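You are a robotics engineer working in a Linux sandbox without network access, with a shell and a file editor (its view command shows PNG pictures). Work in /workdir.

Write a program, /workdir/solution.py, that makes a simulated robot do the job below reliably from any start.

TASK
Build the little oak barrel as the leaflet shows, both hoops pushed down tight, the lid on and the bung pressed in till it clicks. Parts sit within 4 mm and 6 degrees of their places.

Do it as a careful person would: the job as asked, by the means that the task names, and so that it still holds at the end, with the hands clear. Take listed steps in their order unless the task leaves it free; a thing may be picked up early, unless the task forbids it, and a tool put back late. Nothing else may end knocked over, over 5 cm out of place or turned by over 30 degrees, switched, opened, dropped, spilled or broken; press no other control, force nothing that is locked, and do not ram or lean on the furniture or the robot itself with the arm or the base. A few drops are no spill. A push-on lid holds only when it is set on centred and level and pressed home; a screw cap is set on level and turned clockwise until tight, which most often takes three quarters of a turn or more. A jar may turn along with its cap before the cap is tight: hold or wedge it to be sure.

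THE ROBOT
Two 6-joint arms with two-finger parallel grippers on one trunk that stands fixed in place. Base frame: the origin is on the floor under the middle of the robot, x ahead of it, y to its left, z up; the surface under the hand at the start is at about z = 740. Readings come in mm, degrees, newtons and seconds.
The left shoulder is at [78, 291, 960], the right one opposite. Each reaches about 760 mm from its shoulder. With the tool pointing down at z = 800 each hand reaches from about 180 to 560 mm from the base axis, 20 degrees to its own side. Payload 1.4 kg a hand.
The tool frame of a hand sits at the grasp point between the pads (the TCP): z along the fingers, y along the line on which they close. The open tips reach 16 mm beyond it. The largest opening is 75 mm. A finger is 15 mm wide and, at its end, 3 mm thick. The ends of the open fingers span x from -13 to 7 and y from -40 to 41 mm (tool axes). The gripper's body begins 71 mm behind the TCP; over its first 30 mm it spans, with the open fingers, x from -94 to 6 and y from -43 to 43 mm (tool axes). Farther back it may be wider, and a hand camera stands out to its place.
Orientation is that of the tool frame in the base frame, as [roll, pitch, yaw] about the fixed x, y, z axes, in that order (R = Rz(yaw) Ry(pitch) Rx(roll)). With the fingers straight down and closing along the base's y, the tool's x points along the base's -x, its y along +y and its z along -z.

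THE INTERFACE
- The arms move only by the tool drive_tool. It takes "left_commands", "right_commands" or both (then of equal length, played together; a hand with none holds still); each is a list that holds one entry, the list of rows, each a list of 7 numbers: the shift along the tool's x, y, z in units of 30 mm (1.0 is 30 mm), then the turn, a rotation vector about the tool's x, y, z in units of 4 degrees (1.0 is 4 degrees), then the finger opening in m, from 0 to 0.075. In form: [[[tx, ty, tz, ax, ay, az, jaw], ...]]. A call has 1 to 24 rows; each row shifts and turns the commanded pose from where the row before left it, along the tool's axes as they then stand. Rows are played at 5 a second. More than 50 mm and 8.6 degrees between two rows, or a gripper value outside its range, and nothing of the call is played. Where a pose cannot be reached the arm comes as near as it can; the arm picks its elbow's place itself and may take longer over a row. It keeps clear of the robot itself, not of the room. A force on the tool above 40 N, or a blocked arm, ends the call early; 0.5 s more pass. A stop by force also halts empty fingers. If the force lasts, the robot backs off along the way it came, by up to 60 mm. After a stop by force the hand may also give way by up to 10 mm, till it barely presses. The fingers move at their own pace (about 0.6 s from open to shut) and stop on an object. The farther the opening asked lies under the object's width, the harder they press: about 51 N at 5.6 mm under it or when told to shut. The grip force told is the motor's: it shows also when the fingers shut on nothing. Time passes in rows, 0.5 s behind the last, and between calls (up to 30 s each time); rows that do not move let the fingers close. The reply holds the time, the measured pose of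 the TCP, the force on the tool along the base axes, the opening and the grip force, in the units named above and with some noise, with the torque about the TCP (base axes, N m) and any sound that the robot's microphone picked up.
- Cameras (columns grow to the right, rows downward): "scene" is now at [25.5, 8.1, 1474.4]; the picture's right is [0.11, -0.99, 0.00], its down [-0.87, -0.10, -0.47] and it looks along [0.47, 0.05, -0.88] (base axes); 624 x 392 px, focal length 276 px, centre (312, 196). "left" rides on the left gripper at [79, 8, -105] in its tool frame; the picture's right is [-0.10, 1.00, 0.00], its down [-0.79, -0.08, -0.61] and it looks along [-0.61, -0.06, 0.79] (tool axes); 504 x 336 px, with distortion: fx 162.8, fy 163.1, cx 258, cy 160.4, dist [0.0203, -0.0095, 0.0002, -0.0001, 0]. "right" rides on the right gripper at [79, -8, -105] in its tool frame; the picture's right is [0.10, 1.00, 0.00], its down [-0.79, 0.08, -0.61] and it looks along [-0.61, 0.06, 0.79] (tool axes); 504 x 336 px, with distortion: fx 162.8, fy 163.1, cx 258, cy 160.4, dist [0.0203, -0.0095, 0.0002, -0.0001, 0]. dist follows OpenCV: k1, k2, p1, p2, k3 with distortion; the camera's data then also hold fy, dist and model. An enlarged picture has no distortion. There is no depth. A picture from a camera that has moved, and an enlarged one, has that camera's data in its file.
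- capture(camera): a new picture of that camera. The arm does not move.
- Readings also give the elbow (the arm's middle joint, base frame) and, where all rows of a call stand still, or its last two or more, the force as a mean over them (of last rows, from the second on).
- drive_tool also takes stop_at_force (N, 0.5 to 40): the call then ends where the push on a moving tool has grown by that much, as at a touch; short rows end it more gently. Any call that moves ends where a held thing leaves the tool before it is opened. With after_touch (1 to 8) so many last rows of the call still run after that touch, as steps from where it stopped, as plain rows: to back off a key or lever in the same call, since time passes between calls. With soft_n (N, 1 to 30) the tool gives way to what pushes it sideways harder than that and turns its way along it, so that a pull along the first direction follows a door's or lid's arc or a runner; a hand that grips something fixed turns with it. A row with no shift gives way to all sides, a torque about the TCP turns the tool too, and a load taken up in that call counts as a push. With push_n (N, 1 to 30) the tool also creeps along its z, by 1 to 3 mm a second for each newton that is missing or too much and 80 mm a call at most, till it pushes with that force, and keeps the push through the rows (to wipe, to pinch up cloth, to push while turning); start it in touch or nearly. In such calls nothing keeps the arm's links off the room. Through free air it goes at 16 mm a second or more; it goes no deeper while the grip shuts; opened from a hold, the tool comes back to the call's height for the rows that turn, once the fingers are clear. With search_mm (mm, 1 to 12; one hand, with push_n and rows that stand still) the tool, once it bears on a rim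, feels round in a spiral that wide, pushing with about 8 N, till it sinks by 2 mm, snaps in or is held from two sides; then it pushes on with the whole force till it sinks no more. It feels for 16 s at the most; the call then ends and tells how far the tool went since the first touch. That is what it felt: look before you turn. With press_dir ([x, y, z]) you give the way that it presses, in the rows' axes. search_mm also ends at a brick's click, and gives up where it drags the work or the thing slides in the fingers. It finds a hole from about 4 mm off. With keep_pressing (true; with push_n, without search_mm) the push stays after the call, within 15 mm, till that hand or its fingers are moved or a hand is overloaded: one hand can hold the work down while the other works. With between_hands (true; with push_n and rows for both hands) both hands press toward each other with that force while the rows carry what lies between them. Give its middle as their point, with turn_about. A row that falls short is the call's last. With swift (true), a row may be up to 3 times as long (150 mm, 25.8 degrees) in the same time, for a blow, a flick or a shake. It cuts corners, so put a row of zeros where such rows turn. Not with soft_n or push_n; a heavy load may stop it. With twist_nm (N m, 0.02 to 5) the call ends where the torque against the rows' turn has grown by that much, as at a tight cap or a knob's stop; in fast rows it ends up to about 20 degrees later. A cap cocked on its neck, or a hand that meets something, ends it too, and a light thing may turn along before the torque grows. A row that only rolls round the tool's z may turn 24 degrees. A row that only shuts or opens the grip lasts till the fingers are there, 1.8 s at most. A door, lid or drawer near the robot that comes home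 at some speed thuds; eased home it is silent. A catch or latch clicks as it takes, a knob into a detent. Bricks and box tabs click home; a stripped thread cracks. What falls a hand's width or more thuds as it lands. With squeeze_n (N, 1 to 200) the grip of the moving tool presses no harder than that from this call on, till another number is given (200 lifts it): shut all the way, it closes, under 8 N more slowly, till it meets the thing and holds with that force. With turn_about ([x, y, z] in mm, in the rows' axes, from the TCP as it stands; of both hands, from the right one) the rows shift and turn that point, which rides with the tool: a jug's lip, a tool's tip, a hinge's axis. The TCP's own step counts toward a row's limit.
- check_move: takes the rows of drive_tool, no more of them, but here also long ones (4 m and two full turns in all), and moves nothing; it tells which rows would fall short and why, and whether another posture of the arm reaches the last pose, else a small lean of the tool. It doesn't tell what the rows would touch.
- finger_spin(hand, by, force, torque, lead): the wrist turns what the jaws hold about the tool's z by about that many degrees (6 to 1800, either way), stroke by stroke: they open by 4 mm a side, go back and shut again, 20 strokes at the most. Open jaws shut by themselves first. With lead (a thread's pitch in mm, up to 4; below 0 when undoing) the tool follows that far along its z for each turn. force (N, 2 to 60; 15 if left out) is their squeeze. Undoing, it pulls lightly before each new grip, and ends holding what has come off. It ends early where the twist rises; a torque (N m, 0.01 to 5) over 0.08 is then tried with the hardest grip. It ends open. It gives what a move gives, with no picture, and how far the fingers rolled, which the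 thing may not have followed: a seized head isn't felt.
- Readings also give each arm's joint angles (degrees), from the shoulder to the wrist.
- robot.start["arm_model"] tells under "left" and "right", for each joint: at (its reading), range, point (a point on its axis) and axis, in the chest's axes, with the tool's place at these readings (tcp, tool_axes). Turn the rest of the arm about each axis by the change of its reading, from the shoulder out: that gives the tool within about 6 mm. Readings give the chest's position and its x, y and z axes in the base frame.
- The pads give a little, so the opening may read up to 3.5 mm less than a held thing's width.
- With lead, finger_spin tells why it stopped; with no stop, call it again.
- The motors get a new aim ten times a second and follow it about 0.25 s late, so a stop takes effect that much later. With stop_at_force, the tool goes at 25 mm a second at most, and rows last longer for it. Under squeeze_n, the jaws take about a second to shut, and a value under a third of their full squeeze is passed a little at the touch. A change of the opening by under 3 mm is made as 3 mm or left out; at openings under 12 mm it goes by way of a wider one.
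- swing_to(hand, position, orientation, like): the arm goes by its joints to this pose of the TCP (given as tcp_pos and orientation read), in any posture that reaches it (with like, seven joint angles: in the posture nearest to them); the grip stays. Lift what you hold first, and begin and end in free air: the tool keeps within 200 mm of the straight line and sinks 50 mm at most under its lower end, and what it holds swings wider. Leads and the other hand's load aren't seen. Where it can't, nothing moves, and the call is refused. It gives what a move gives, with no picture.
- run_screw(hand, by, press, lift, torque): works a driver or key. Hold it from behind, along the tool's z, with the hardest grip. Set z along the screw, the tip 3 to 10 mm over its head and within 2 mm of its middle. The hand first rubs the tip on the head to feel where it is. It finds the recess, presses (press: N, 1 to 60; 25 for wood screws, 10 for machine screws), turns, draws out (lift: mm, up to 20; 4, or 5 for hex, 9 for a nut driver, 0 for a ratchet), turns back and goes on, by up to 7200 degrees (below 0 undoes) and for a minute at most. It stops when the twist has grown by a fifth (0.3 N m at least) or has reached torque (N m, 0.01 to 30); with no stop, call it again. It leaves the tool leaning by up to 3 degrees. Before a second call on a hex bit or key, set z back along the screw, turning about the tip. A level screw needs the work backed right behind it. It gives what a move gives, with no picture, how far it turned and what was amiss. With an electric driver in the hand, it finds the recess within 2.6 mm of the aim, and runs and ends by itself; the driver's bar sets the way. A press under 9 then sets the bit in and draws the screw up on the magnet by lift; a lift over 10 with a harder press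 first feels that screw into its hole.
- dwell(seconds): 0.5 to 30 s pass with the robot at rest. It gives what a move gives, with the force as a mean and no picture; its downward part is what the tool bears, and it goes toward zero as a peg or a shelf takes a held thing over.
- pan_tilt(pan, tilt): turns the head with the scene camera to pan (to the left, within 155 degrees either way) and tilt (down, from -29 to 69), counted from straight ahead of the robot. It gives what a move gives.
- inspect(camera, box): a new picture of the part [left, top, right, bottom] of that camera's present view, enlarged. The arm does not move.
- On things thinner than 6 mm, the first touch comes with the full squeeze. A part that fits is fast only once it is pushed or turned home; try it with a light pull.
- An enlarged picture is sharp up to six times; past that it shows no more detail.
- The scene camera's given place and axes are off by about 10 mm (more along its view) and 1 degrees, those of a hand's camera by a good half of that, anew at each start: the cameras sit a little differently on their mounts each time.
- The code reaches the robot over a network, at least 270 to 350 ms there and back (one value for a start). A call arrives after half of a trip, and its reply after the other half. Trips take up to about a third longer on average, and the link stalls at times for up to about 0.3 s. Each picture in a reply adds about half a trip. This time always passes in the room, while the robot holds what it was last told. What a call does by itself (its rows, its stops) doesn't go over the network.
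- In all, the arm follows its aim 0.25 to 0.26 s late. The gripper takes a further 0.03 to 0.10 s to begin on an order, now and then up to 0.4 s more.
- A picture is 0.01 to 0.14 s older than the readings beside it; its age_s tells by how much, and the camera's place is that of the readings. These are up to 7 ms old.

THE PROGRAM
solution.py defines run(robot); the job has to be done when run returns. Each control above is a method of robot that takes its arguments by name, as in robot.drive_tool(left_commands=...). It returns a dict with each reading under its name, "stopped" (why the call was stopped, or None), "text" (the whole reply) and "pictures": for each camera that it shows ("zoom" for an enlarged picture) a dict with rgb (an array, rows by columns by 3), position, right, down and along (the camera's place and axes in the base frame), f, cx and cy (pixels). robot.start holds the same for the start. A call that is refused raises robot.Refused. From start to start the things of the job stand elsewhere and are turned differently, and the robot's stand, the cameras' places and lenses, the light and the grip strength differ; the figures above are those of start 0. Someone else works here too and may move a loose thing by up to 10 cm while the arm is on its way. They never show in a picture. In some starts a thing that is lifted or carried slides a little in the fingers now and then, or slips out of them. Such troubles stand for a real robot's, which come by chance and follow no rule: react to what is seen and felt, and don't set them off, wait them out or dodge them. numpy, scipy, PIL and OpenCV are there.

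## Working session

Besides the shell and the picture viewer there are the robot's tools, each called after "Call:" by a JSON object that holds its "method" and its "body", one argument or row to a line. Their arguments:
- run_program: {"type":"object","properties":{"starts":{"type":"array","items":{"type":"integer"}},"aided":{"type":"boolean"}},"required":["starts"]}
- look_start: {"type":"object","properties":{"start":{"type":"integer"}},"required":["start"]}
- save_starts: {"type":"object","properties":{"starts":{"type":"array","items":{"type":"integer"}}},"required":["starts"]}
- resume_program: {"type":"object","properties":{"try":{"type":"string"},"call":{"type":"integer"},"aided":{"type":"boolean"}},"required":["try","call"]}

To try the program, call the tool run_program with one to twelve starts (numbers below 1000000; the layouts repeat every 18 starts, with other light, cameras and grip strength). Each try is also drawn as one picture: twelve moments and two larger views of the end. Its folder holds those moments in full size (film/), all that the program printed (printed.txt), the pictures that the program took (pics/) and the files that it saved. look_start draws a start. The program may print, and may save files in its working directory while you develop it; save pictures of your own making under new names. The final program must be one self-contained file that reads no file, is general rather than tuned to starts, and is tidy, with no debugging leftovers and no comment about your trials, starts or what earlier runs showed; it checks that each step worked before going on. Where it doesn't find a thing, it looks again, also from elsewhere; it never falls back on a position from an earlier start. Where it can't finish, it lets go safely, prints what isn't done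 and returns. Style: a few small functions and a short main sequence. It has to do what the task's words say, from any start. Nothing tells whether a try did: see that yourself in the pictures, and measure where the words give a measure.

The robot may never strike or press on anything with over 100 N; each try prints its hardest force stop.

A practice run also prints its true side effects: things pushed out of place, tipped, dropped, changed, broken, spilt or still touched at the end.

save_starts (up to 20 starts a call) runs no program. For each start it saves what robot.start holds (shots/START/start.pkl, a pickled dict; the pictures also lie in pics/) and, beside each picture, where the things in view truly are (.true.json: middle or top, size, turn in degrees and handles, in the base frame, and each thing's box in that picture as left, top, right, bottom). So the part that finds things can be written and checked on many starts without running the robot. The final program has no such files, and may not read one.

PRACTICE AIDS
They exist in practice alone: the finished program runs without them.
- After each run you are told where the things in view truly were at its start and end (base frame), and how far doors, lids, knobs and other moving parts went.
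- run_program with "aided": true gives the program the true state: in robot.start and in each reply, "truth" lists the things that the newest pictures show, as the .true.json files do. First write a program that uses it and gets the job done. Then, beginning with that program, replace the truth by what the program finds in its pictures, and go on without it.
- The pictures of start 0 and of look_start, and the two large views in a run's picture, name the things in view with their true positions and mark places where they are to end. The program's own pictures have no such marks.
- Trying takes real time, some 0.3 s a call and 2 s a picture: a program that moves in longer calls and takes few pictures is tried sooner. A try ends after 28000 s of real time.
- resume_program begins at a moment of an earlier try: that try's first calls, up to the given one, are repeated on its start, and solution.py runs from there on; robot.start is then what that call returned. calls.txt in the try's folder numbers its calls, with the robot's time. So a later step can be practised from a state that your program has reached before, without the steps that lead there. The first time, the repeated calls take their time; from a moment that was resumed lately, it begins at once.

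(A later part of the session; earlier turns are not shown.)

```bash
cd /workdir/dev; cat core.py vis.py parts.py world.py
```

```text
import numpy as np
import cv2
from scipy.spatial.distance import cdist
from scipy.spatial.transform import Rotation as Rot

SIDE = {'left': 1, 'right': -1}
Q_LOW = np.array([-148, -88, 2, -88, 2, -118.])
Q_HIGH = np.array([173, 118, 175, 88, 178, 118.])
TABLE = 740.


def unit(v):
    v = np.asarray(v, float)
    return v / np.linalg.norm(v, axis=-1, keepdims=True)


def pose(R=np.eye(3), p=(0, 0, 0)):
    T = np.eye(4)
    T[:3, :3], T[:3, 3] = R, p
    return T


def shift(x=0., y=0., z=0.):
    return pose(p=(x, y, z))


def turn(axis, degrees):
    c, s = np.cos(np.radians(degrees)), np.sin(np.radians(degrees))
    i, j = {'x': (1, 2), 'y': (2, 0), 'z': (0, 1)}[axis]
    T = np.eye(4)
    T[i, i], T[i, j], T[j, i], T[j, j] = c, -s, s, c
    return T


def inv(T):
    return pose(T[:3, :3].T, -T[:3, :3].T @ T[:3, 3])


def apply(T, points):
    return np.asarray(points, float) @ T[:3, :3].T + T[:3, 3]


def to_vec(T):
    """Shift in mm and rotation vector in degrees."""
    return np.r_[T[:3, 3], np.degrees(Rot.from_matrix(T[:3, :3]).as_rotvec())]


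def from_vec(v):
    return pose(cv2.Rodrigues(np.radians(np.asarray(v[3:6], float)))[0], v[:3])


def links(hand, q):
    s = SIDE[hand]
    shoulder = shift(60, 300 * s, 960) @ turn('z', -s * q[0]) @ shift(20)
    elbow = shoulder @ turn('y', q[1]) @ shift(z=264)
    wrist = elbow @ turn('y', q[2]) @ shift(-60, 0, 245)
    palm = wrist @ turn('y', q[3]) @ shift(z=74) @ turn('x', s * (90 - q[4])) @ turn('z', -s * q[5])
    return shoulder, elbow, wrist, palm, palm @ shift(44, 0, 166.3)


def fk(hand, q):
    return links(hand, q)[-1]


def ik(hand, T):
    s = SIDE[hand]
    w = apply(T, (-44, 0, -166.3)) - (60, 300 * s, 960)
    yaw = np.degrees(np.arctan2(w[1], w[0]))
    z = turn('z', -yaw)[:3, :3] @ T[:3, 2]
    pitch = np.arctan2(z[0], z[2]) % (2 * np.pi)
    r, h = np.hypot(w[0], w[1]) - 20 - 74 * np.sin(pitch), w[2] - 74 * np.cos(pitch)
    fore, d = np.hypot(60, 245), np.hypot(r, h)
    c = (d * d - 264 ** 2 - fore ** 2) / (2 * 264 * fore)
    if abs(c) > 1:
        return None
    bend = np.arccos(c)
    q2 = np.degrees(np.arctan2(r, h) - np.arctan2(fore * np.sin(bend), 264 + fore * np.cos(bend)))
    q3 = np.degrees(bend + np.arctan2(60, 245))
    q = np.array([-s * yaw, q2, q3, np.degrees(pitch) - q2 - q3, 90 + s * np.degrees(np.arcsin(z[1])), 0])
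    x = fk(hand, q)[:3, :3].T @ T[:3, 0]
    q[5] = -s * np.degrees(np.arctan2(x[1], x[0]))
    return q


def margin(hand, T):
    q = ik(hand, T)
    if q is None:
        return -99.
    return min((q - Q_LOW).min(), (Q_HIGH - q).min(), q[2] - 25)


def cam_in_tool(hand):
    s = SIDE[hand]
    along = unit([-.609, -.0597 * s, .791])
    right = unit(np.cross(np.cross(along, [-.0976 * s, .995, 0]), along))
    return pose(np.c_[right, np.cross(along, right), along], (79, 8 * s, -105.5))


def down(x, y, z, yaw=0., pitch=0.):
    """Fingers down with the camera behind them, heading yaw, and swung forward by pitch."""
    return shift(x, y, z) @ turn('z', yaw) @ turn('y', 180 - pitch)


def between(A, B, t):
    v = to_vec(inv(A) @ B)
    return A @ from_vec(v * t)

WOOD, IRON, DARK, HIDDEN = 1, 2, 3, 4


class Mesh:
    """A surface lofted through rings of points, of one material."""

    def __init__(self, rings, material):
        V = np.asarray(rings, float)
        B, D = np.roll(V, -1, 1), np.roll(V, -1, 0)
        self.V, self.material = V, material
        self.quads = np.stack([V, B, np.roll(B, -1, 0), D], 2)
        self.middle = self.quads.mean(2)
        self.normal = np.cross(self.quads[:, :, 2] - V, D - B)
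        self.normal *= np.sign((self.normal * (self.middle - V.mean((0, 1)))).sum())

    def outline(self, eye):
        """Ends of the edges that lie between a face turned to the eye and one turned away."""
        front = (self.normal * (eye - self.middle)).sum(2) > 0
        a, b = front != np.roll(front, 1, 0), front != np.roll(front, 1, 1)
        return front, np.r_[self.quads[a][:, [0, 1]], self.quads[b][:, [0, 3]]]


def lathe(profile, material, n=48, sides=None):
    a = np.arange(n) * 2 * np.pi / n
    k = 1 if sides is None else 1 / np.cos((a + np.pi / sides) % (2 * np.pi / sides) - np.pi / sides)
    return Mesh([np.c_[r * k * np.cos(a), r * k * np.sin(a), np.full(n, z)] for r, z in profile], material)


def block(low, high, material):
    (x0, y0, z0), (x1, y1, z1) = low, high
    ring = np.array([(x0, y0), (x1, y0), (x1, y1), (x0, y1)], float)
    mid = np.tile(ring.mean(0), (4, 1))
    return Mesh([np.c_[r, np.full(4, z)] for r, z in ((mid, z0), (ring, z0), (ring, z1), (mid, z1))], material)


class View:
    """A picture, with its redness (wood above 0, the mat below, iron near 0)."""

    def __init__(self, pic):
        self.f, self.centre = pic['f'], np.array([pic['cx'], pic['cy']]) - .5
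        self.rgb = pic['rgb']
        rgb = cv2.GaussianBlur(pic['rgb'].astype(np.float32), (0, 0), .7)
        self.size = rgb.shape[:2]
        r, g, b = np.moveaxis(np.log(rgb + 10), 2, 0)
        tone = r - g + (g - b) / 2 * np.clip((rgb[..., 0] - 190) / 40, 0, 1)
        mat = tone[tone < -.07]
        cast = np.clip(np.median(mat) + .2, -.08, .08) if mat.size > tone.size / 30 else 0
        self.tone = (tone - cast).astype(np.float32)
        self.red = (rgb[..., 0] * np.exp(-cast) - rgb[..., 1]).astype(np.float32)
        self.light = rgb.mean(2)

    def project(self, P):
        return self.f * P[..., :2] / np.maximum(P[..., 2:], 1) + self.centre


def sample(image, uv, border=cv2.BORDER_REPLICATE, kind=cv2.INTER_LINEAR):
    uv = uv.astype(np.float32).reshape(len(uv), -1, 2)
    return cv2.remap(image, uv[..., 0], uv[..., 1], kind, borderMode=border)


def render(view, things):
    """Label picture of [(mesh, pose in the camera's frame)]: 0 or a mesh's number from 1 on."""
    polygons, depth, label = [], [], []
    for k, (mesh, T) in enumerate(things):
        front, _ = mesh.outline(inv(T)[:3, 3])
        Q = apply(T, mesh.quads[front])
        Q = Q[Q[..., 2].min(1) > 20]
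        polygons += list(np.round(view.project(Q) * 16).astype(np.int32))
        depth += list(np.linalg.norm(Q.mean(1), axis=1))
        label += [k + 1] * len(Q)
    image = np.zeros(view.size, np.uint8)
    for i in np.argsort(depth)[::-1]:
        cv2.fillConvexPoly(image, polygons[i], label[i], shift=4)
    return image


def edges(view, things, count):
    """Points on the visible outline of the first meshes: their mesh, place on it, outward normal and sign of the step in redness."""
    image = render(view, things)
    material = np.array([0] + [m.material for m, _ in things])
    found = []
    for k, (mesh, T) in enumerate(things[:count]):
        E = mesh.outline(inv(T)[:3, 3])[1]
        length = np.linalg.norm(E[:, 1] - E[:, 0], axis=1)
        n = np.round(length / 2.5).astype(int) + (length > 0.5) * (length < 1.25)
        i = np.repeat(np.arange(len(E)), n)
        if not len(i):
            continue
        t = np.concatenate([(np.arange(m) + .5) / m for m in n if m])[:, None]
        P = E[i, 0] * (1 - t) + E[i, 1] * t
        uv, ends = view.project(apply(T, P)), view.project(apply(T, E[i]))
        normal = unit((ends[:, 1] - ends[:, 0])[:, ::-1] * [1, -1] + 1e-9)
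        a, b = sample(image, uv[:, None] + normal[:, None] * [[-2.5], [2.5]], kind=cv2.INTER_NEAREST).T
        normal[b == k + 1] *= -1
        beyond = material[np.where(a == k + 1, b, a)]
        ok = ((a == k + 1) != (b == k + 1)) & np.isin(beyond, {WOOD: [0, IRON, DARK], IRON: [0, WOOD]}.get(mesh.material, []))
        ok &= (uv > 4).all(1) & (uv < np.array(view.size[::-1]) - 5).all(1)
        found.append(np.c_[np.full(len(P), k), P, uv, normal, np.full(len(P), mesh.material), beyond][ok])
    return np.concatenate(found) if found else np.zeros((0, 10))


def match(view, E, reach):
    """How far along its normal each outline point lies from the picture's edge (nan where there is none)."""
    t = np.arange(-int(reach) - 3, int(reach) + 4)
    uv = E[:, None, 4:6] + E[:, None, 6:8] * t[:, None]
    across = E[:, None, 6:8][..., ::-1] * [1, -1]
    tone, red = (sum(sample(m, uv + across * s) for s in (-1.5, 0, 1.5)) / 3 for m in (view.tone, view.red))
    wood, to_wood = (E[:, 8:9] == WOOD), (E[:, 9:10] == WOOD)
    inside, outside = tone[:, :-6], tone[:, 6:]
    within, without = red[:, :-6], red[:, 6:]
    dull = (within > .55 * without) & ((inside < .2) | (within < -.5 * without)) & (outside < -.08)
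    plain = np.where(E[:, 9:10] > 0, without < .5 * within, outside < .17)
    fits = np.where(wood, (inside > .17) & plain, np.where(to_wood, (within < .4 * without) & (outside > .17), dull))
    step = (red[:, :-2] - red[:, 2:]) * np.where(to_wood, -1, 1)
    score = np.maximum(step[:, 2:-2], 0) ** .5 * fits * (step[:, 2:-2] >= np.maximum(step[:, 1:-3], step[:, 3:-1])) * (step[:, 2:-2] > 1.5)
    best = np.argmax(score * np.exp(-.7 * (t[3:-3] / reach) ** 2), 1)
    i = np.arange(len(E))
    a, b, c = (step[i, best + d] for d in (1, 2, 3))
    return np.where(score[i, best] > 0, t[best + 3] + (a - c) / (2 * np.minimum(a - 2 * b + c, -1e-6)), np.nan)


def telling(view, E):
    """Which outline points could be seen at all: iron shows only against wood or the mat."""
    tone = sample(view.tone, E[:, None, 4:6] + E[:, None, 6:8] * 4)[:, 0]
    return (E[:, 8] != IRON) | (E[:, 9] == WOOD) | (tone < -.08)

def stave_radius(z):
    return 64 - 12 * (z / 80) ** 2


def loft(rings, material):
    rings = np.array(rings, float)
    return Mesh([0 * rings[0] + rings[0].mean(0), *rings, 0 * rings[0] + rings[-1].mean(0)], material)


def stave_meshes():
    """A stave, with x outward and z along it, and its charred inside."""
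    a = np.radians(np.linspace(-22.5, 22.5, 7))
    wood, char = [], []
    for z in (-80, -69, -58.5, -44, -30.5, -15, 0, 15, 30.5, 44, 58.5, 69, 80):
        inner = np.interp(abs(z), [30.5, 58.5], [51.5, 42]) * np.array([(1, np.tan(a[-1])), (1, -np.tan(a[-1]))])
        wood.append(np.c_[np.r_[stave_radius(z) * np.c_[np.cos(a), np.sin(a)], inner] - (53, 0), np.full(9, z)])
        char.append(wood[-1][[-2, -1, -1, -2]] - np.outer([.2, .2, .1, .1], [1, 0, 0]))
    return [loft(wood, WOOD), loft(char[2:-2], DARK)]


SHAPES = {
    'stave': stave_meshes(),
    'foot': [lathe([(0, 0), (54, 0), (60, 25), (58.5, 25), (53.2, 4), (0, 4)], IRON), lathe([(0, 4.5), (41.7, 4.5), (41.7, 25.4), (0, 25.4)], WOOD, sides=8)],
    'large hoop': [lathe([(62.1, 0), (64.2, 0), (61.5, 17), (59.4, 17)], IRON)],
    'small hoop': [lathe([(58.3, 0), (60.3, 0), (56.1, 16.2), (54, 16.2)], IRON)],
    'lid': [lathe([(12, 0), (39, 0), (40, 7), (52.2, 7), (52.2, 15.4), (12, 15.4)], WOOD), lathe([(0, -1), (12, -1), (12, 0), (0, 0)], DARK),
            *(block((s * 32.2 - 5.3, -31.4, 15.4), (s * 32.2 + 5.3, 31.4, 29.6), WOOD) for s in (1, -1))],
    'bung': [lathe([(0, 0), (10, 0), (11.4, 2), (11.5, 10.8), (14.5, 10.8), (15.5, 28), (13.9, 30), (0, 30)], WOOD, 32)],
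}
POINTS = {kind: np.unique(np.concatenate([m.V[:, ::-(-m.V.shape[1] // 24)].reshape(-1, 3) for m in meshes if m.material != DARK]), axis=0) for kind, meshes in SHAPES.items()}
PLAY = [1, 1, 1, .25, .25, .25]


def finger(side):
    rows = ((16, -4.5, 6.4, .1, 2.5, 1.5), (13, -6.7, 7, 0, 3.1, 2.5), (1, -17.2, 7.2, 0, 5.2, 5), (-12, -28.7, 7.8, .8, 7.2, 12),
            (-30, -44, 9.6, 1.8, 12.7, 22), (-45, -58, 11, 2.5, 18, 28))
    return loft([np.array([(a, i, z), (b, i, z), (b, t, z), (a, u, z)]) * (1, side, 1) for z, a, b, i, t, u in rows], IRON)


FINGERS = {s: finger(s) for s in (1, -1)}
LIMBS = [(1, block((-40, -45, 0), (40, 45, 290), HIDDEN)), (2, block((-95, -40, -30), (-20, 40, 250), HIDDEN)),
         (3, block((-35, -40, -35), (75, 40, 110), HIDDEN)), (5, block((-35, -35, 0), (35, 35, 90), HIDDEN)),
         (5, block((-50, -50, 85), (48, 50, 112), HIDDEN))]

JOINT_AXES = 'zyyyxz'


def joint_steps(hand, q):
    s = SIDE[hand]
    return [turn('z', -s * q[0]), shift(20) @ turn('y', q[1]), shift(z=264) @ turn('y', q[2]),
            shift(-60, 0, 245) @ turn('y', q[3]), shift(z=74) @ turn('x', s * (90 - q[4])), turn('z', -s * q[5])]


class World:
    """Where everything truly is: one Kalman filter over the errors of the arms and cameras and the poses of the parts."""

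    def __init__(self):
        self.local, self.parent, self.slot, self.P = {}, {}, {}, np.zeros((0, 0))
        self.q, self.gap, self.head, self.mat, self.lifted = {}, {}, np.eye(4), None, set()
        self.add('scene', np.eye(4), [8, 8, 12, 1, 1, 1])
        for hand in SIDE:
            self.add(hand + ' base', np.eye(4), [8, 8, 8, 1, 1, 1])
            for i, axis in enumerate(JOINT_AXES):
                self.add(f'{hand} {i}', np.eye(4), [1, 1, 1] + [2 if a == axis else .2 for a in 'xyz'])
            self.add(hand + ' play', np.eye(4), PLAY)
            self.add(hand + ' camera', np.eye(4), [5, 5, 8, .8, .8, .8])

    def add(self, name, T, spread, axes=np.eye(3)):
        if name not in self.slot:
            self.slot[name] = slice(len(self.P), len(self.P) + 6)
            self.P = np.pad(self.P, (0, 6))
        self.local[name] = T
        self.P[self.slot[name]] = self.P[:, self.slot[name]] = 0
        self.loosen(name, spread, axes)

    def loosen(self, name, spread, axes=np.eye(3), pivot=(0, 0, 0)):
        A = np.block([[axes, np.radians(np.cross(pivot, axes.T).T)], [0 * axes, axes]]) * spread
        self.P[self.slot[name], self.slot[name]] += A @ A.T

    def put(self, name, T, spread, parent=None):
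        """Sets a part at the pose T, with that spread along and about the base's axes, riding on parent."""
        self.add(name, inv(self.pose(parent)) @ T, spread, T[:3, :3].T)
        self.parent[name] = parent

    def turn_over(self, name, D):
        """Gives a symmetric part the frame that lies turned by D from its present one."""
        A = np.kron(np.eye(2), D[:3, :3].T)
        self.P[self.slot[name]] = A @ self.P[self.slot[name]]
        self.P[:, self.slot[name]] = self.P[:, self.slot[name]] @ A.T
        self.local[name] = self.local[name] @ D

    def attach(self, name, parent):
        """Lets a part ride on another thing from now on, keeping what is known of where it is."""
        (T, old), (N, new) = self.chain(name), self.chain(parent)
        rows = np.zeros((6, len(self.P)))
        for sign, frames in ((1, old), (-1, new)):
            for frame, F in frames:
                D = inv(T) @ F
                R, lever = D[:3, :3], np.radians(np.cross(D[:3, 3], D[:3, :3].T).T)
                rows[:, self.slot[frame]] += sign * np.block([[R, lever], [0 * R, R]])
        self.P[self.slot[name]] = rows @ self.P
        self.P[:, self.slot[name]] = self.P @ rows.T
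        self.local[name], self.parent[name] = inv(N) @ T, parent

    def moved(self, hand, q, gap):
        keep = np.exp(-(np.abs(q - self.q.get(hand, q)).max() / 40) ** .7)
        name = hand + ' play'
        self.local[name] = from_vec(keep * to_vec(self.local[name]))
        self.P[self.slot[name]] *= keep
        self.P[:, self.slot[name]] *= keep
        self.loosen(name, np.sqrt(1 - keep ** 2) * np.array(PLAY))
        self.q[hand], self.gap[hand] = q, gap

    def chain(self, name, q=None):
        """The pose of a hand, camera or part, and the uncertain frames that it hangs on."""
        if name is None:
            return np.eye(4), []
        if name in SIDE:
            steps = list(zip([f'{name} {i}' for i in range(6)], joint_steps(name, self.q[name] if q is None else q)))
            steps.insert(4, (name + ' play', np.eye(4)))
            T, frames = np.eye(4), []
            for frame, step in [(name + ' base', shift(60, 300 * SIDE[name], 960))] + steps:
                T = T @ step @ self.local[frame]
                frames.append((frame, T))
            return T @ shift(44, 0, 166.3), frames
        if name == 'scene':
            T, frames = self.head, []
        elif name.endswith(' camera'):
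            T, frames = self.chain(name[:-7])
            T = T @ cam_in_tool(name[:-7])
        else:
            T, frames = self.chain(self.parent[name])
        T = T @ self.local[name]
        return T, frames + [(name, T)]

    def pose(self, name):
        return self.chain(name)[0]

    def points(self, name):
        return apply(self.pose(name), POINTS[kind_of(name)])

    def on(self, parent):
        return [n for n, p in self.parent.items() if p == parent]

    def reading_for(self, hand, T):
        """The pose that the hand must read to be truly at T."""
        R = T
        for _ in range(3):
            q = ik(hand, R)
            if q is None:
                break
            R = R @ inv(self.chain(hand, q)[0]) @ T
        return R

    def things(self, sought):
        """All meshes with their poses and the frames they hang on, those sought first."""
        out = []
        for name in list(sought) + [n for n in [*self.parent, *SIDE] if n not in sought]:
            T, frames = self.chain(name)
            if name in SIDE:
                out += [(name, mesh, T @ shift(y=s * self.gap[name] / 2), frames) for s, mesh in FINGERS.items()]
            else:
                out += [(name, mesh, T, frames) for mesh in SHAPES[kind_of(name)]]
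        for hand in SIDE:
            frames = dict(self.chain(hand)[1])
            out += [(None, mesh, frames[f'{hand} {i}'], []) for i, mesh in LIMBS]
        return out

    def measure(self, view, camera, sought):
        """The visible outline points of the things sought, their owners, and how they shift with each unknown."""
        C, own = self.chain(camera)
        things = self.things(sought)
        E = edges(view, [(m, inv(C) @ T) for _, m, T, _ in things], sum(t[0] in sought for t in things))
        J = np.zeros((len(E), len(self.P)))
        for k, (_, _, T, frames) in enumerate(things):
            on = E[:, 0] == k
            if not on.any():
                continue
            P = apply(T, E[on, 1:4])
            c, n = apply(inv(C), P), E[on, 6:8]
            g = np.c_[n, -(n * c[:, :2]).sum(1) / c[:, 2]] * view.f / c[:, 2:] @ C[:3, :3].T
            for sign, group in ((1, frames), (-1, own)):
                for name, F in group:
                    a = g @ F[:3, :3]
                    J[on, self.slot[name]] += sign * np.c_[a, np.radians(np.cross(apply(inv(F), P), a))]
        return E, np.array([things[int(k)][0] for k in E[:, 0]]), J

    def fit(self, view, camera, sought, reach=None):
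        """Lays the outlines on the picture. Returns the new frames and covariance, and the share of each outline found."""
        before, x, P = dict(self.local), np.zeros(len(self.P)), self.P
        for last in range(14):
            E, owner, J = self.measure(view, camera, sought)
            if len(E) < 10:
                break
            if reach is None:
                reach = np.clip(2.5 * np.percentile(np.sqrt((J @ self.P * J).sum(1)), 80), 6, 70)
            d = match(view, E, reach)
            ok = np.isfinite(d)
            used = np.abs(J).max(0) > 1e-9
            A, d, step = J[ok][:, used], d[ok], np.zeros(len(x))
            for scale in np.geomspace(reach, max(reach / 6, .5), 6):
                w = (1 + ((d - A @ step[used]) / scale) ** 2) ** -2 / max(reach / 2, 1.5) ** 2
                H = A.T @ (A * w[:, None])
                gain = self.P[:, used] @ np.linalg.inv(np.eye(len(H)) + H @ self.P[np.ix_(used, used)])
                step = gain @ (A.T @ (w * (d + A @ x[used]))) - x
            x, P = x + step, self.P - gain @ H @ self.P[used]
            self.local = {n: T @ from_vec(x[self.slot[n]]) for n, T in before.items()}
            if reach <= 3:
                break
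            reach = max(reach * .65, 3)
        E, owner, _ = self.measure(view, camera, sought)
        good, counts = (np.abs(match(view, E, 3)) < 1.2, telling(view, E)) if len(E) else np.zeros((2, 0), bool)
        share = {n: good[counts & (owner == n)].mean() if (counts & (owner == n)).sum() >= 12 else None for n in sought}
        after, self.local = self.local, before
        return after, (P + P.T) / 2, share

    def see(self, view, camera, sought, least=.5):
        """Updates the filter from a picture, leaving out the things that aren't where they were thought. Returns the shares found."""
        sought, shares = list(sought), {}
        while sought:
            local, P, share = self.fit(view, camera, sought)
            shares.update(share)
            poor = [n for n in sought if share[n] is not None and share[n] < least]
            if not poor:
                self.local, self.P = local, P
                break
            sought = [n for n in sought if n not in poor]
        return shares
```

```bash
cd /workdir/dev; cat find.py plan.py rig.py
```

```text
GRID, CORNER = 2., np.array([130., -700.])
STAVES = [f'stave {i}' for i in range(8)]
PARTS = ['foot', 'lid', 'large hoop', 'small hoop', *STAVES, 'bung']
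HEEL, FLOOR, TOP = (-6, 0, -80), 4, 164
PLACES = {'large hoop': ('foot', 116.7), 'small hoop': ('foot', 141.8), 'lid': ('foot', 157.9), 'bung': ('lid', 4.6)}


def kind_of(name):
    return name.rstrip(' 0123456789')


def heading(v):
    return np.degrees(np.arctan2(v[1], v[0]))


def seat(azimuth, out=0., up=0., lean=1.5):
    """A stave's pose in the foot's frame."""
    return turn('z', azimuth) @ shift(47 + out, 0, FLOOR + up) @ turn('y', lean) @ inv(shift(*HEEL))


def slot(world, name):
    return 45 * (round(heading(world.local[name][:3, 3]) / 45) % 8)


def free_slots(world):
    taken = [slot(world, n) for n in world.on('foot') if n in STAVES]
    return [a for a in range(0, 360, 45) if a not in taken]


def lies(kind):
    """The ways in which a part can lie on the table, the usual one first."""
    upside_down = shift(z=POINTS[kind][:, 2].max()) @ turn('x', 180)
    return {'foot': [turn('z', a) for a in (0, 15, 30)],
            'stave': [shift(z=11.2) @ turn('y', -90), shift(z=11) @ turn('y', 90),
                      *(shift(z=20.3) @ turn('x', a) @ turn('y', -90) for a in (112.5, -112.5))],
            'bung': [np.eye(4), upside_down, *(turn('z', a) @ shift(-16, 0, 14) @ turn('y', 87) for a in range(0, 360, 45))],
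            }.get(kind, [np.eye(4), upside_down])


def table_spread(kind, across):
    return [across, across, .5, *([1, .3] if kind == 'stave' else [.2, .2]), across / 3]


def top_view(world, views, camera):
    """Masks of wood, iron and mat as seen from above, without the things already known."""
    x, y = np.meshgrid(CORNER[0] + GRID * np.arange(330), CORNER[1] + GRID * np.arange(700), indexing='ij')
    C = inv(world.pose(camera))
    c = apply(C, np.stack([x, y, 0 * x + TABLE + 14], -1))
    tone, light = np.zeros((2, *x.shape), np.float32)
    for view in views:
        uv = view.project(c)
        inside = ((uv > 0) & (uv < np.array(view.size[::-1]) - 1)).all(-1) & (c[..., 2] > 1)
        mat_light = np.median(view.light[view.tone < -.1]) if (view.tone < -.1).any() else 100
        known = cv2.dilate(render(view, [(m, C @ T) for _, m, T, _ in world.things([])]), np.ones((5, 5))) > 0
        tone[inside] = sample(np.where(known, np.float32(-.2), view.tone), uv)[inside]
        light[inside] = sample(np.where(known, np.float32(1), view.light / mat_light), uv)[inside]
    wood, iron = (tone > .17) & (light > .3), (light > 0) & (light < .55) & (tone < .17)
    mat = (tone < -.08) & ~iron
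    if world.mat is None:
        _, labels, stats, _ = cv2.connectedComponentsWithStats(mat.astype(np.uint8))
        world.mat = cv2.morphologyEx((labels == np.argmax(np.r_[0, stats[1:, 4]])).astype(np.uint8), cv2.MORPH_CLOSE, np.ones((75, 75)))
    return [(m * world.mat).astype(np.float32) for m in (wood, iron, mat)]


def spots(kind, wood, iron, mat, area):
    """Likely (x, y, yaw) of parts of one kind, the best first."""
    u, v = np.mgrid[-50:51, -50:51] * GRID
    r = np.hypot(u, v)

    def mean(mask, where):
        return cv2.filter2D(mask, -1, (where / where.sum()).astype(np.float32), borderType=cv2.BORDER_CONSTANT)

    yaws = [0]
    if kind == 'stave':
        yaws, scores = range(-90, 90, 6), []
        for a in np.radians(yaws):
            along, across = np.abs(u * np.cos(a) + v * np.sin(a)), np.abs(v * np.cos(a) - u * np.sin(a))
            body = np.maximum(along - 80, across - .383 * stave_radius(np.minimum(along, 80)))
            scores.append(mean(np.maximum(wood, .8 * iron), body < -1) * mean(1 - wood, (body > 1) & (body < 8)))
    elif kind == 'foot':
        scores = [mean(wood, r < 38) * mean(1 - wood - mat, (r > 48) & (r < 57))]
    elif kind == 'lid':
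        scores = [mean(wood, (r > 16) & (r < 50)) * mean(1 - wood, (r > 56) & (r < 64))]
    elif kind == 'bung':
        scores = [mean(wood, r < 13) * mean(1 - wood, (r > 24) & (r < 32))]
    else:
        scores = [np.minimum(1.3 * mean(iron, (r > 55) & (r < 64)), 1) * mean(mat, r < 44) * (.5 + .5 * mean(mat, (r > 72) & (r < 80)))]
    score, best = np.max(scores, 0) * cv2.erode(area, np.ones((17, 17)), borderValue=0), np.argmax(scores, 0)
    out = []
    while score.max() > .35 and len(out) < 3:
        i, j = np.unravel_index(score.argmax(), score.shape)
        out.append((*(CORNER + GRID * np.array([i, j])), yaws[best[i, j]]))
        cv2.circle(score, (int(j), int(i)), 18, 0, -1)
    return out


def nearest_view(world, views, camera, point):
    c = apply(inv(world.pose(camera)), point)
    return min(views, key=lambda v: np.abs(v.project(c) / v.size[::-1] - .5).max())


def guesses(world, views, camera, name):
    """Groups of (pose, spread, parent) at which a missing part may be: on the table, or fallen into its place."""
    kind = kind_of(name)
    for x, y, yaw in spots(kind, *top_view(world, views, camera), world.mat):
        yield [(shift(x, y, TABLE) @ turn('z', yaw) @ lie, table_spread(kind, 25), None) for lie in lies(kind)]
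    if name in world.lifted and kind == 'stave':
        yield [(world.pose('foot') @ seat(a), [1] * 6, 'foot') for a in free_slots(world)]
    elif name in world.lifted and kind in PLACES:
        base, z = PLACES[kind]
        yield [(world.pose(base) @ shift(z=z + up), [2, 2, 4, 5, 5, 0], base) for up in (0, 8)]


def find(world, views, camera, name):
    """Looks for a part, and enters it if it is there."""
    kind, best = kind_of(name), (.55, None)
    doubt = 0 if kind in ('stave', 'foot') else .03 if name in world.lifted or camera != 'scene' else .25
    for group in list(guesses(world, views, camera, name)):
        for unusual, (T, spread, parent) in enumerate(group):
            view = nearest_view(world, views, camera, T[:3, 3])
            world.put(name, T, spread, parent)
            local, P, share = world.fit(view, camera, [name], 10)
            score = (share[name] or 0) * (charred_as_seen(world, view, camera, name) if kind == 'stave' and not parent else 1)
            best = max(best, (score - doubt * bool(unusual), (local, P, view, parent)), key=lambda b: b[0])
        if kind == 'stave' and best[1]:
            break
    world.parent.pop(name, None)
    world.score = best[0]
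    if best[1]:
        world.local, world.P, view, world.parent[name] = best[1]
        if kind == 'lid':
            world.turn_over(name, turn('z', batten_yaw(world, view, camera)))
    return bool(best[1])


def follow_barrel(world, view):
    """Finds the barrel again in the head camera's picture, in case it has been pushed. Returns the share of its outline found."""
    names, T, C = ['foot', *world.on('foot')], world.pose('foot'), inv(world.pose('scene'))
    things = world.things(names)
    label = render(view, [(mesh, C @ P) for _, mesh, P, _ in things])
    own, wood = (np.array([0] + [test(name, mesh) for name, mesh, _, _ in things], np.float32)[label]
                 for test in (lambda n, m: n in names, lambda n, m: n in names and m.material == WOOD))
    rim = cv2.dilate(own, np.ones((9, 9))) - own
    rows, columns = cv2.boundingRect(rim.astype(np.uint8))[1::2], cv2.boundingRect(rim.astype(np.uint8))[::2]
    pattern = (wood / wood.sum() - rim / rim.sum())[rows[0]:sum(rows), columns[0]:sum(columns)]
    seen = cv2.matchTemplate((view.tone > .17).astype(np.float32), pattern, cv2.TM_CCORR)
    moves = np.c_[np.mgrid[-110:111:3, -110:111:3].reshape(2, -1).T, np.zeros(74 ** 2)]
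    middle = apply(T, (0, 0, 70))
    uv = view.project(apply(C, middle + moves)) - view.project(apply(C, middle)) + (columns[0], rows[0])
    best = (-1, None)
    for move in (np.zeros(3), moves[np.argmax(sample(seen, uv, cv2.BORDER_CONSTANT))]):
        for yaw in (0, -12, 12):
            world.put('foot', shift(*move) @ T @ turn('z', yaw), table_spread('foot', 10))
            local, P, share = world.fit(view, 'scene', names, 8)
            best = max(best, (np.mean([s for s in share.values() if s is not None] or [0]) - abs(yaw) / 300, (local, P)), key=lambda b: b[0])
    world.local, world.P = best[1]
    return best[0]


def charred_as_seen(world, view, camera, name):
    """The share of a stave's face that is light where its wood should show, and dark where its charred inside should."""
    T = inv(world.pose(camera)) @ world.pose(name)
    label = render(view, [(mesh, T) for mesh in SHAPES['stave']])
    bright = view.red > .35 * np.percentile(view.red[label > 0], 95) if label.any() else label
    return ((label == 1) == bright)[label > 0].mean() ** .5 if label.any() else 0


def batten_yaw(world, view, camera):
    """How far the lid's battens are turned from where they were thought to be."""
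    T, light = inv(world.pose(camera)) @ world.pose('lid'), np.log(view.light + 10)
    x, y = np.meshgrid(np.add.outer([-37.5, -26.9, 26.9, 37.5], [-1.2, 1.2]), np.linspace(-28, 28, 20), indexing='ij')
    lines = np.stack([x, y, 0 * x + 29.6], -1)

    def contrast(yaw):
        seen = sample(light, view.project(apply(T @ turn('z', yaw), lines)))
        return np.abs((seen[::2] - seen[1::2]).mean(1)).sum()
    return max(np.arange(-90, 90, 1.), key=contrast)

MIRROR = np.diag([1., -1, 1, 1])
OTHER = {'left': 'right', 'right': 'left'}
SITE = shift(330, 0, TABLE)
NOTHING = np.zeros((0, 4))
MEETINGS = [shift(330, 140, 950) @ turn('z', 105) @ turn('y', -40) @ turn('x', -10),
            shift(283, 115, 927) @ turn('z', 72) @ turn('y', -53) @ turn('x', -12)]


def mirrored(T, side):
    return T if side > 0 else MIRROR @ T @ MIRROR


def beads(a, b, r, n):
    return np.c_[np.linspace(a, b, n), np.full(n, r)]


def carried(T, balls):
    return np.c_[apply(T, balls[:, :3]), balls[:, 3]]


HAND = np.concatenate([*(beads((x, -35, -86), (x, 35, -86), 22, 3) for x in (-76, -44, -12)), beads((-44, 0, -110), (-44, 0, -166), 38, 3),
                       beads((0, 0, -150), (60, 0, -140), 22, 3), beads((90, -12, -120), (90, 12, -120), 32, 2)])
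SHOULDERS = np.r_[beads((60, 300, 860), (60, 300, 980), 60, 4), beads((60, -300, 860), (60, -300, 980), 60, 4)]
BARREL = np.concatenate([carried(SITE @ turn('z', a), beads((44, 0, 22), (44, 0, 146), 24, 6)) for a in range(0, 360, 30)])


def arm_balls(hand, q, jaw):
    """Balls (x, y, z, radius) that cover the fingers, and balls that cover the rest of the arm."""
    shoulder, elbow, wrist, palm, tool = links(hand, q)
    finger = np.r_[beads((1, jaw / 2 + 1, 11), (0, jaw / 2 + 8, -60), 6, 6), beads((-12, jaw / 2 + 1, -8), (-55, jaw / 2 + 14, -55), 10, 5)]
    return carried(tool, np.r_[finger, finger * (1, -1, 1, 1)]), np.r_[
        carried(tool, HAND), beads(wrist[:3, 3], palm[:3, 3], 45, 3), beads(apply(elbow, (-60, 0, 0)), wrist[:3, 3], 45, 7),
        beads(shoulder[:3, 3], elbow[:3, 3], 50, 6)]


def part_balls(world, names):
    return np.pad(np.concatenate([np.zeros((0, 3)), *map(world.points, names)]), ((0, 0), (0, 1)), constant_values=2)


def distance(A, B):
    return (cdist(A[:, :3], B[:, :3]) - A[:, 3:] - B[:, 3]).min(initial=999)


def from_robot(tool, load=NOTHING):
    """How far a hand and its load are from the robot's platform and shoulders."""
    balls = carried(tool, np.r_[HAND, load])
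    platform = np.hypot(np.maximum(balls[:, 0] - 146, 0), np.maximum(balls[:, 2] - 843, 0)) - balls[:, 3]
    return min(platform.min(), distance(balls, SHOULDERS))


def room(hand, T, jaw, obstacles):
    """How far a hand at T is from the obstacles and the table in mm, or from its joints' ends in degrees, whichever is less."""
    free = margin(hand, T)
    if free < 0:
        return free - 99
    q = ik(hand, T)
    fingers, arm = arm_balls(hand, q, jaw)
    return min(free, from_robot(T), distance(fingers, obstacles) + 14, distance(arm, obstacles), (arm[:, 2] - arm[:, 3]).min() - TABLE)


def pinch(way, pitch):
    """A hand above the origin, which its fingertips just reach; they close along x, and the hand leans by pitch along y."""
    depth = 7 * np.cos(np.radians(pitch)) + max(np.sin(np.radians(pitch)) * np.array([7.4, -3.5]))
    return shift(z=depth) @ turn('x', 180) @ turn('z', 90 * way) @ turn('y', -pitch) @ shift(1, 0, -9)


def grips(kind, awkward=False):
    """The hand's poses in a part's frame by which it can be taken, the best first. Awkward ones serve only to move it or turn it over."""
    def around(T, step, end=360):
        return [turn('z', a) @ T for a in range(0, end, step)]

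    def across(z, roll=0):
        return [shift(x, 0, z) @ turn('z', roll) @ turn('y', a) @ turn('z', 90) for x, a in ((-7, 90), (9.5, -90))]

    rim = {'foot': (55.9, 11, 13.5), 'large hoop': (62, 7, -9.3), 'small hoop': (57.4, 7, -14)}
    pitches, others = (15, 0, 28, 40), (0, 15, -15, 30, -30, 40, -42)
    if kind == 'stave':
        spots, pitches = across(0) + [shift(4.7, -4 * s) @ turn('x', -90 * s) for s in (1, -1)], (0, -8, -15)
        more = spots + [T for roll in (0, 10, -10) for z in (28, -28, 50, -50, 68, -68) for T in across(z, roll)]
    elif kind == 'lid':
        spots, more = [shift(x, 0, 18) for x in (-32.2, 32.2)], []
    elif kind == 'bung':
        spots, more, others = around(shift(z=17), 18, 180), around(shift(z=9) @ turn('x', 180), 18, 180), (0, 15, 30, 90, 75, 60)
    else:
        r, z, lean = rim[kind]
        spots = around(shift(r, 0, z) @ turn('y', lean), 45 if kind == 'foot' else 20)
        more = [T @ shift(z=3) @ turn('x', 180) for T in spots]
    choices = [(T, pitch) for pitch in pitches for T in spots] + [(T, pitch) for pitch in others for T in more] * awkward
    return [T @ pinch(way, pitch) for T, pitch in choices for way in (1, -1)]


def width(kind, grip):
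    """What the fingers' gap reads in a grip."""
    if kind == 'stave':
        return .74 * stave_radius(.87 * apply(grip, (0, 0, 9))[2]) if abs(grip[1, 1]) > .7 else 14
    return {'foot': 2.6, 'lid': 11.2, 'bung': 21.7 if reversed_grip(grip) else 29.2}.get(kind, 2)


def opening(kind, grip):
    return min(width(kind, grip) + (12.4 if kind == 'foot' else 24), 66.4)


def reversed_grip(grip):
    """Whether a round part is held from below or from the side."""
    return grip[2, 2] > -.6


def from_above(kind, T, awkward=False):
    """The grips that are open to a part lying at T."""
    return [g for g in grips(kind, awkward) if (T @ g)[2, 2] < -.65 and abs((T @ g)[2, 1]) < (.5 if kind == 'stave' else .3)]


def choose_grip(world, name, hands=SIDE, goals=(), extra=NOTHING, awkward=False):
    """The room, hand and grip with which a part is best taken, so that it can be brought to one of the goals."""
    kind, T = kind_of(name), world.pose(name)
    obstacles = np.r_[part_balls(world, [n for n in world.parent if n != name]), extra]
    usable = from_above(kind, T, awkward)
    options = [(min(room(h, T @ g, opening(kind, g), obstacles), 22) - rank, h, g)
               for h in hands for g, rank in zip(usable, np.linspace(0, 4, len(usable)))]
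    best = (-99, None, None)
    for free, hand, grip in sorted(options, key=lambda o: -o[0]):
        if free <= best[0]:
            break
        free = min(free, max((room(hand, G @ grip, 30, NOTHING) for G in goals), default=free),
                   *(room(hand, shift(z=z) @ T @ grip, opening(kind, grip), obstacles) for z in (35, 70)))
        if free > best[0]:
            best = (free, hand, grip)
    return best


def free_spot(world, name):
    """A place on the mat for a part in the hand, where it is out of the way and can be taken again."""
    kind, T, hand, grip = kind_of(name), world.pose(name), world.parent[name], inv(world.local[name])
    lie = min(lies(kind), key=lambda L: np.linalg.norm(L[2, :3] - T[2, :3]))
    obstacles = np.r_[part_balls(world, [n for n in world.parent if n != name]), BARREL]
    own, mat = carried(inv(T), part_balls(world, [name])), cv2.erode(world.mat, np.ones((21, 21)), borderValue=0)
    again = from_above(kind, lie)[:2] if kind == 'stave' else [grip]
    level = shift(z=TABLE) @ turn('z', to_vec(T @ inv(lie))[5]) @ lie
    spots = [shift(x, y * SIDE[hand]) @ turn('z', a) @ level for x in range(240, 560, 20) for y in range(140, 580, 20) for a in range(-90, 91, 30)]
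    for G in sorted(spots, key=lambda G: np.linalg.norm(to_vec(inv(T) @ G))):
        balls = carried(G, own)
        if (sample(mat, ((balls[:, :2] - CORNER) / GRID)[:, ::-1]).min() and distance(balls, obstacles) > 22
                and min(room(hand, shift(z=z) @ G @ grip, opening(kind, grip), obstacles) for z in (0, 70)) > 14
                and max(room(hand, G @ g, opening(kind, g), obstacles) for g in again) > 18):
            return G
    raise Trouble(f'no room to put the {kind} aside')


def face_grip(way):
    """The right hand on the top end of a stave, a finger on each face."""
    return shift(-5.7, 0, 70) @ turn('y', -13) @ turn('x', 180) @ turn('z', 90 * way) @ turn('y', -20) @ shift(5.5)


def backed(grip, back):
    """A hand drawn back from a grip, along its fingers' middle."""
    return grip @ turn('y', 20) @ shift(z=-back) @ turn('y', -20)


def meeting(world, name, wanted):
    """A pose for a part in one hand, and one of the wanted grips, at which the other hand can take it."""
    kind, giver, held = kind_of(name), world.parent[name], inv(world.local[name])
    taker, own = OTHER[giver], np.pad(POINTS[kind][::3], ((0, 0), (0, 1)), constant_values=10)
    ground = np.r_[BARREL, part_balls(world, world.on(None))[::5]]
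    middle = (330, 160 * SIDE[giver], 940)

    def rated(S, grip):
        free = min(margin(giver, S @ held), *(margin(taker, S @ backed(grip, back)) for back in (0, 75)))
        if free < 0:
            return free - 99, S, grip
        others = np.concatenate([*arm_balls(giver, ik(giver, S @ held), opening(kind, held)), ground])
        free = min(room(giver, S @ held, 70, ground), distance(carried(S, own), ground),
                   *(room(taker, S @ backed(grip, back), opening(kind, grip), others) for back in (0, 75)))
        return min(free, 24) - .03 * np.linalg.norm(S[:3, 3] - middle) - 4 * (S @ grip @ cam_in_tool(taker))[2, 2], S, grip

    merit, random = lambda option: option[0], np.random.default_rng(0)
    best = max((rated(mirrored(S, SIDE[giver]), wanted[0]) for S in MEETINGS), key=merit)
    if best[0] > 10:
        return best[1:]
    hands = [fk(giver, random.uniform(Q_LOW, Q_HIGH)) for _ in range(4000)]
    poses = [S for S in (T @ inv(held) for T in hands) if np.linalg.norm(S[:3, 3] - middle) < 250]
    starts = [rated(pose(S[:3, :3], middle), wanted[i]) for S in poses for i in random.integers(len(wanted), size=8)]
    for found in sorted(starts, key=merit)[-10:]:
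        for size in np.linspace(1, .1, 250):
            S = found[1] @ from_vec(size * random.normal(size=6) * [25, 25, 25, 14, 14, 14])
            found = max(found, rated(S, found[2]), rated(found[1], wanted[random.integers(len(wanted))]), key=merit)
        best = max(best, found, key=merit)
    if best[0] < 0:
        raise Trouble(f'no way to pass the {kind} to the other hand')
    return best[1:]


def next_slot(world, giver, count):
    """The slot for the next of the count staves on the giver's side, so that the wall grows in one piece from the far side to the near."""
    free = sorted(free_slots(world), key=lambda a: -SIDE[giver] * heading((world.pose('foot') @ turn('z', a))[:3, 0]))
    beside = [a for a in free if not {(a + 45) % 360, (a - 45) % 360} <= set(free)]
    return min(beside or free, key=lambda a: abs(free.index(a) + 1 - count))


def raised(T, z):
    return shift(z=max(0, z - T[2, 3])) @ T


def rest(hand):
    return down(310, 340 * SIDE[hand], 960)


def route(world, hand, goal, jaw, vias=()):
    """Poses that take a hand, and what it holds, to a goal by its joints without touching anything."""
    start, held, other = world.pose(hand), world.on(hand), OTHER[hand]
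    load = carried(inv(start), part_balls(world, held))
    there = ik(other, world.pose(other))
    obstacles = np.concatenate([part_balls(world, [n for n in world.parent if n not in held]),
                                *arm_balls(other, world.q[other] if there is None else there, world.gap[other])])

    def clear(q):
        balls = np.concatenate([*arm_balls(hand, q, jaw), carried(fk(hand, q), load)])
        return min(distance(balls, obstacles), (balls[:, 2] - balls[:, 3]).min() - TABLE, from_robot(fk(hand, q), load))

    first, last, best = ik(hand, start), ik(hand, goal), (-999, None)
    if last is None:
        raise Trouble(f'the {hand} hand cannot reach {goal[:3, 3].round()}')
    first = world.q[hand] if first is None else first
    enough, random = min(25, clear(first) - 3, clear(last) - 3), np.random.default_rng(0)
    plain = [[], *([via] for via in vias)]
    for z in (900, 980):
        plain += [[raised(goal, z)], [raised(start, z)], [raised(start, z), raised(goal, z)], [rest(hand)], [raised(start, z), rest(hand), raised(goal, z)]]
    odd = ([fk(hand, first + (last - first) * t + random.normal(0, 16, 6)) for t in stops] for stops in [(.5,), (.3,), (.7,), (.2, .8)] * 100)
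    for ways, wanted in ((plain, enough), (odd, min(enough, 10))):
        for way in ways:
            if best[0] >= wanted:
                break
            if all(margin(hand, T) > 6 for T in way):
                Q = [first, *(ik(hand, T) for T in way), last]
                least = min(clear(q) for a, b in zip(Q, Q[1:]) for q in np.linspace(a, b, int(np.abs(b - a).max() / 5) + 2))
                best = max(best, (least, way), key=lambda b: b[0])
    if best[0] < min(enough, 3):
        raise Trouble(f'no clear way for the {hand} hand')
    return [*best[1], goal]

class Trouble(Exception):
    """A step that didn't work."""


class Rig:
    """The robot, moved and read in true coordinates."""

    def __init__(self, robot):
        self.robot, self.world, self.jaw = robot, World(), {h: 75. for h in SIDE}
        self.gripped, self.pressed = {}, set()
        self.lens = {c: dict(p, size=np.array(p['rgb'].shape[1::-1])) for c, p in robot.start['pictures'].items()}
        self.note(robot.start)

    def note(self, reply):
        self.reply = reply
        self.read = {h: pose(Rot.from_euler('xyz', reply[h + '_orientation'], degrees=True).as_matrix(), reply[h + '_tcp_pos']) for h in SIDE}
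        for h in SIDE:
            q = ik(h, self.read[h])
            told = np.delete(reply[h + '_joint angles'], 2)
            self.world.moved(h, q if q is not None and np.abs(q - told).max() < 1 else told, reply[h + '_finger_gap'])
        return reply

    def play(self, paths, settle=1, **options):
        """Takes the hands through lists of read poses, one for each row."""
        n = max(map(len, paths.values())) + settle
        rows = {}
        for h, path in paths.items():
            path = [self.read[h], *path]
            path += path[-1:] * (n + 1 - len(path))
            rows[h] = [[*map(float, to_vec(inv(a) @ b) / [30, 30, 30, 4, 4, 4]), self.jaw[h] / 1000] for a, b in zip(path, path[1:])]
        for i in range(0, n, 24):
            reply = self.note(self.robot.drive_tool(**{h + '_commands': [r[i:i + 24]] for h, r in rows.items()}, **options))
            if reply['stopped']:
                if 'stop_at_force' in options and 'left the tool' not in reply['stopped']:
                    break
                raise Trouble(reply['stopped'])
        return reply

    def path(self, hand, goals, straight=False, mm=40., deg=7.5):
        """Read poses that lead through true poses, by the joints or in straight lines."""
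        A, out = self.read[hand], []
        for goal in goals:
            B = self.world.reading_for(hand, goal)
            qa, qb = ik(hand, A), ik(hand, B)
            if qb is None:
                raise Trouble(f'the {hand} hand cannot reach {goal[:3, 3].round()}')
            at = (lambda t: between(A, B, t)) if straight or qa is None else (lambda t: fk(hand, qa + (qb - qa) * t))
            fine = [at(t) for t in np.linspace(0, 1, 9)]
            steps = np.array([to_vec(inv(a) @ b) for a, b in zip(fine, fine[1:])])
            n = int(8 * max(np.linalg.norm(steps[:, :3], axis=1).max() / mm, np.linalg.norm(steps[:, 3:], axis=1).max() / deg)) + 1
            out += [at((i + 1) / n) for i in range(n)]
            A = B
        return out

    def swing(self, **goals):
        return self.play({h: self.path(h, g if isinstance(g, list) else [g]) for h, g in goals.items()})

    def go(self, hand, goal, vias=()):
        return self.swing(**{hand: route(self.world, hand, goal, self.jaw[hand], vias)})

    def slide(self, hand, *goals, mm=15., deg=4., **options):
        return self.play({hand: self.path(hand, goals, True, mm, deg)}, **options)

    def lower(self, hand, goal, force, mm=3):
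        """Lowers a hand gently to a goal, and makes sure that nothing stopped it short."""
        for _ in range(2):
            self.slide(hand, shift(z=-1) @ goal, mm=mm, stop_at_force=force)
            if self.world.pose(hand)[2, 3] < goal[2, 3] + 3:
                return
        raise Trouble(f'something is in the way of the {hand} hand')

    def grip(self, hand, jaw):
        """Opens or shuts the fingers, a second time if a jolt stopped them. Returns their gap."""
        self.jaw[hand] = jaw
        try:
            self.play({hand: []}, settle=3)
        except Trouble:
            self.play({hand: []}, settle=3)
        return self.world.gap[hand]

    def picture(self, camera, points=None, border=10):
        """An enlarged picture of the part of a camera's view that holds the points."""
        lens = self.lens[camera.split()[0]]
        low, high = np.zeros(2), lens['size']
        if points is not None:
            c = apply(inv(self.world.pose(camera)), points)
            uv = lens['f'] * c[:, :2] / np.maximum(c[:, 2:], 1) + (lens['cx'], lens['cy'])
            low, high = np.clip(uv.min(0) - border, 0, lens['size']), np.clip(uv.max(0) + border, 0, lens['size'])
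        half = lens['size'] / 2 * np.clip(((high - low) / lens['size']).max(), 1 / 6, .98)
        middle = np.clip((low + high) / 2, half, lens['size'] - half)
        pic = self.robot.inspect(camera=camera.split()[0], box=[*map(float, middle - half), *map(float, middle + half)])['pictures']['zoom']
        if camera == 'scene':
            self.world.head = pose(np.c_[pic['right'], pic['down'], pic['along']], pic['position'])
        return View(pic)

    def look(self, camera, *names, border=10):
        """Looks at some parts (or with none, at the whole view) and updates all that is in the picture. Returns the share found of the first, if it shows."""
        view = self.picture(camera, np.concatenate([self.world.points(n) for n in names]) if names else None, border)
        shares = self.study(view, camera)
        return shares[names[0]] if names else None

    def study(self, view, camera):
        empty = [h for h in SIDE if not self.world.on(h)]
        return self.world.see(view, camera, [*self.world.parent, *empty])

    def check(self, camera, name):
        """Makes sure that a part is where it is thought to be; a loose one that isn't is looked for at once."""
        share, loose = self.look(camera, name), self.world.parent[name] is None
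        if loose if share is None else share < .5:
            if loose:
                self.world.parent.pop(name)
                find(self.world, [self.picture(camera)], camera, name)
            raise Trouble(f'the {kind_of(name)} is not where it was')
```

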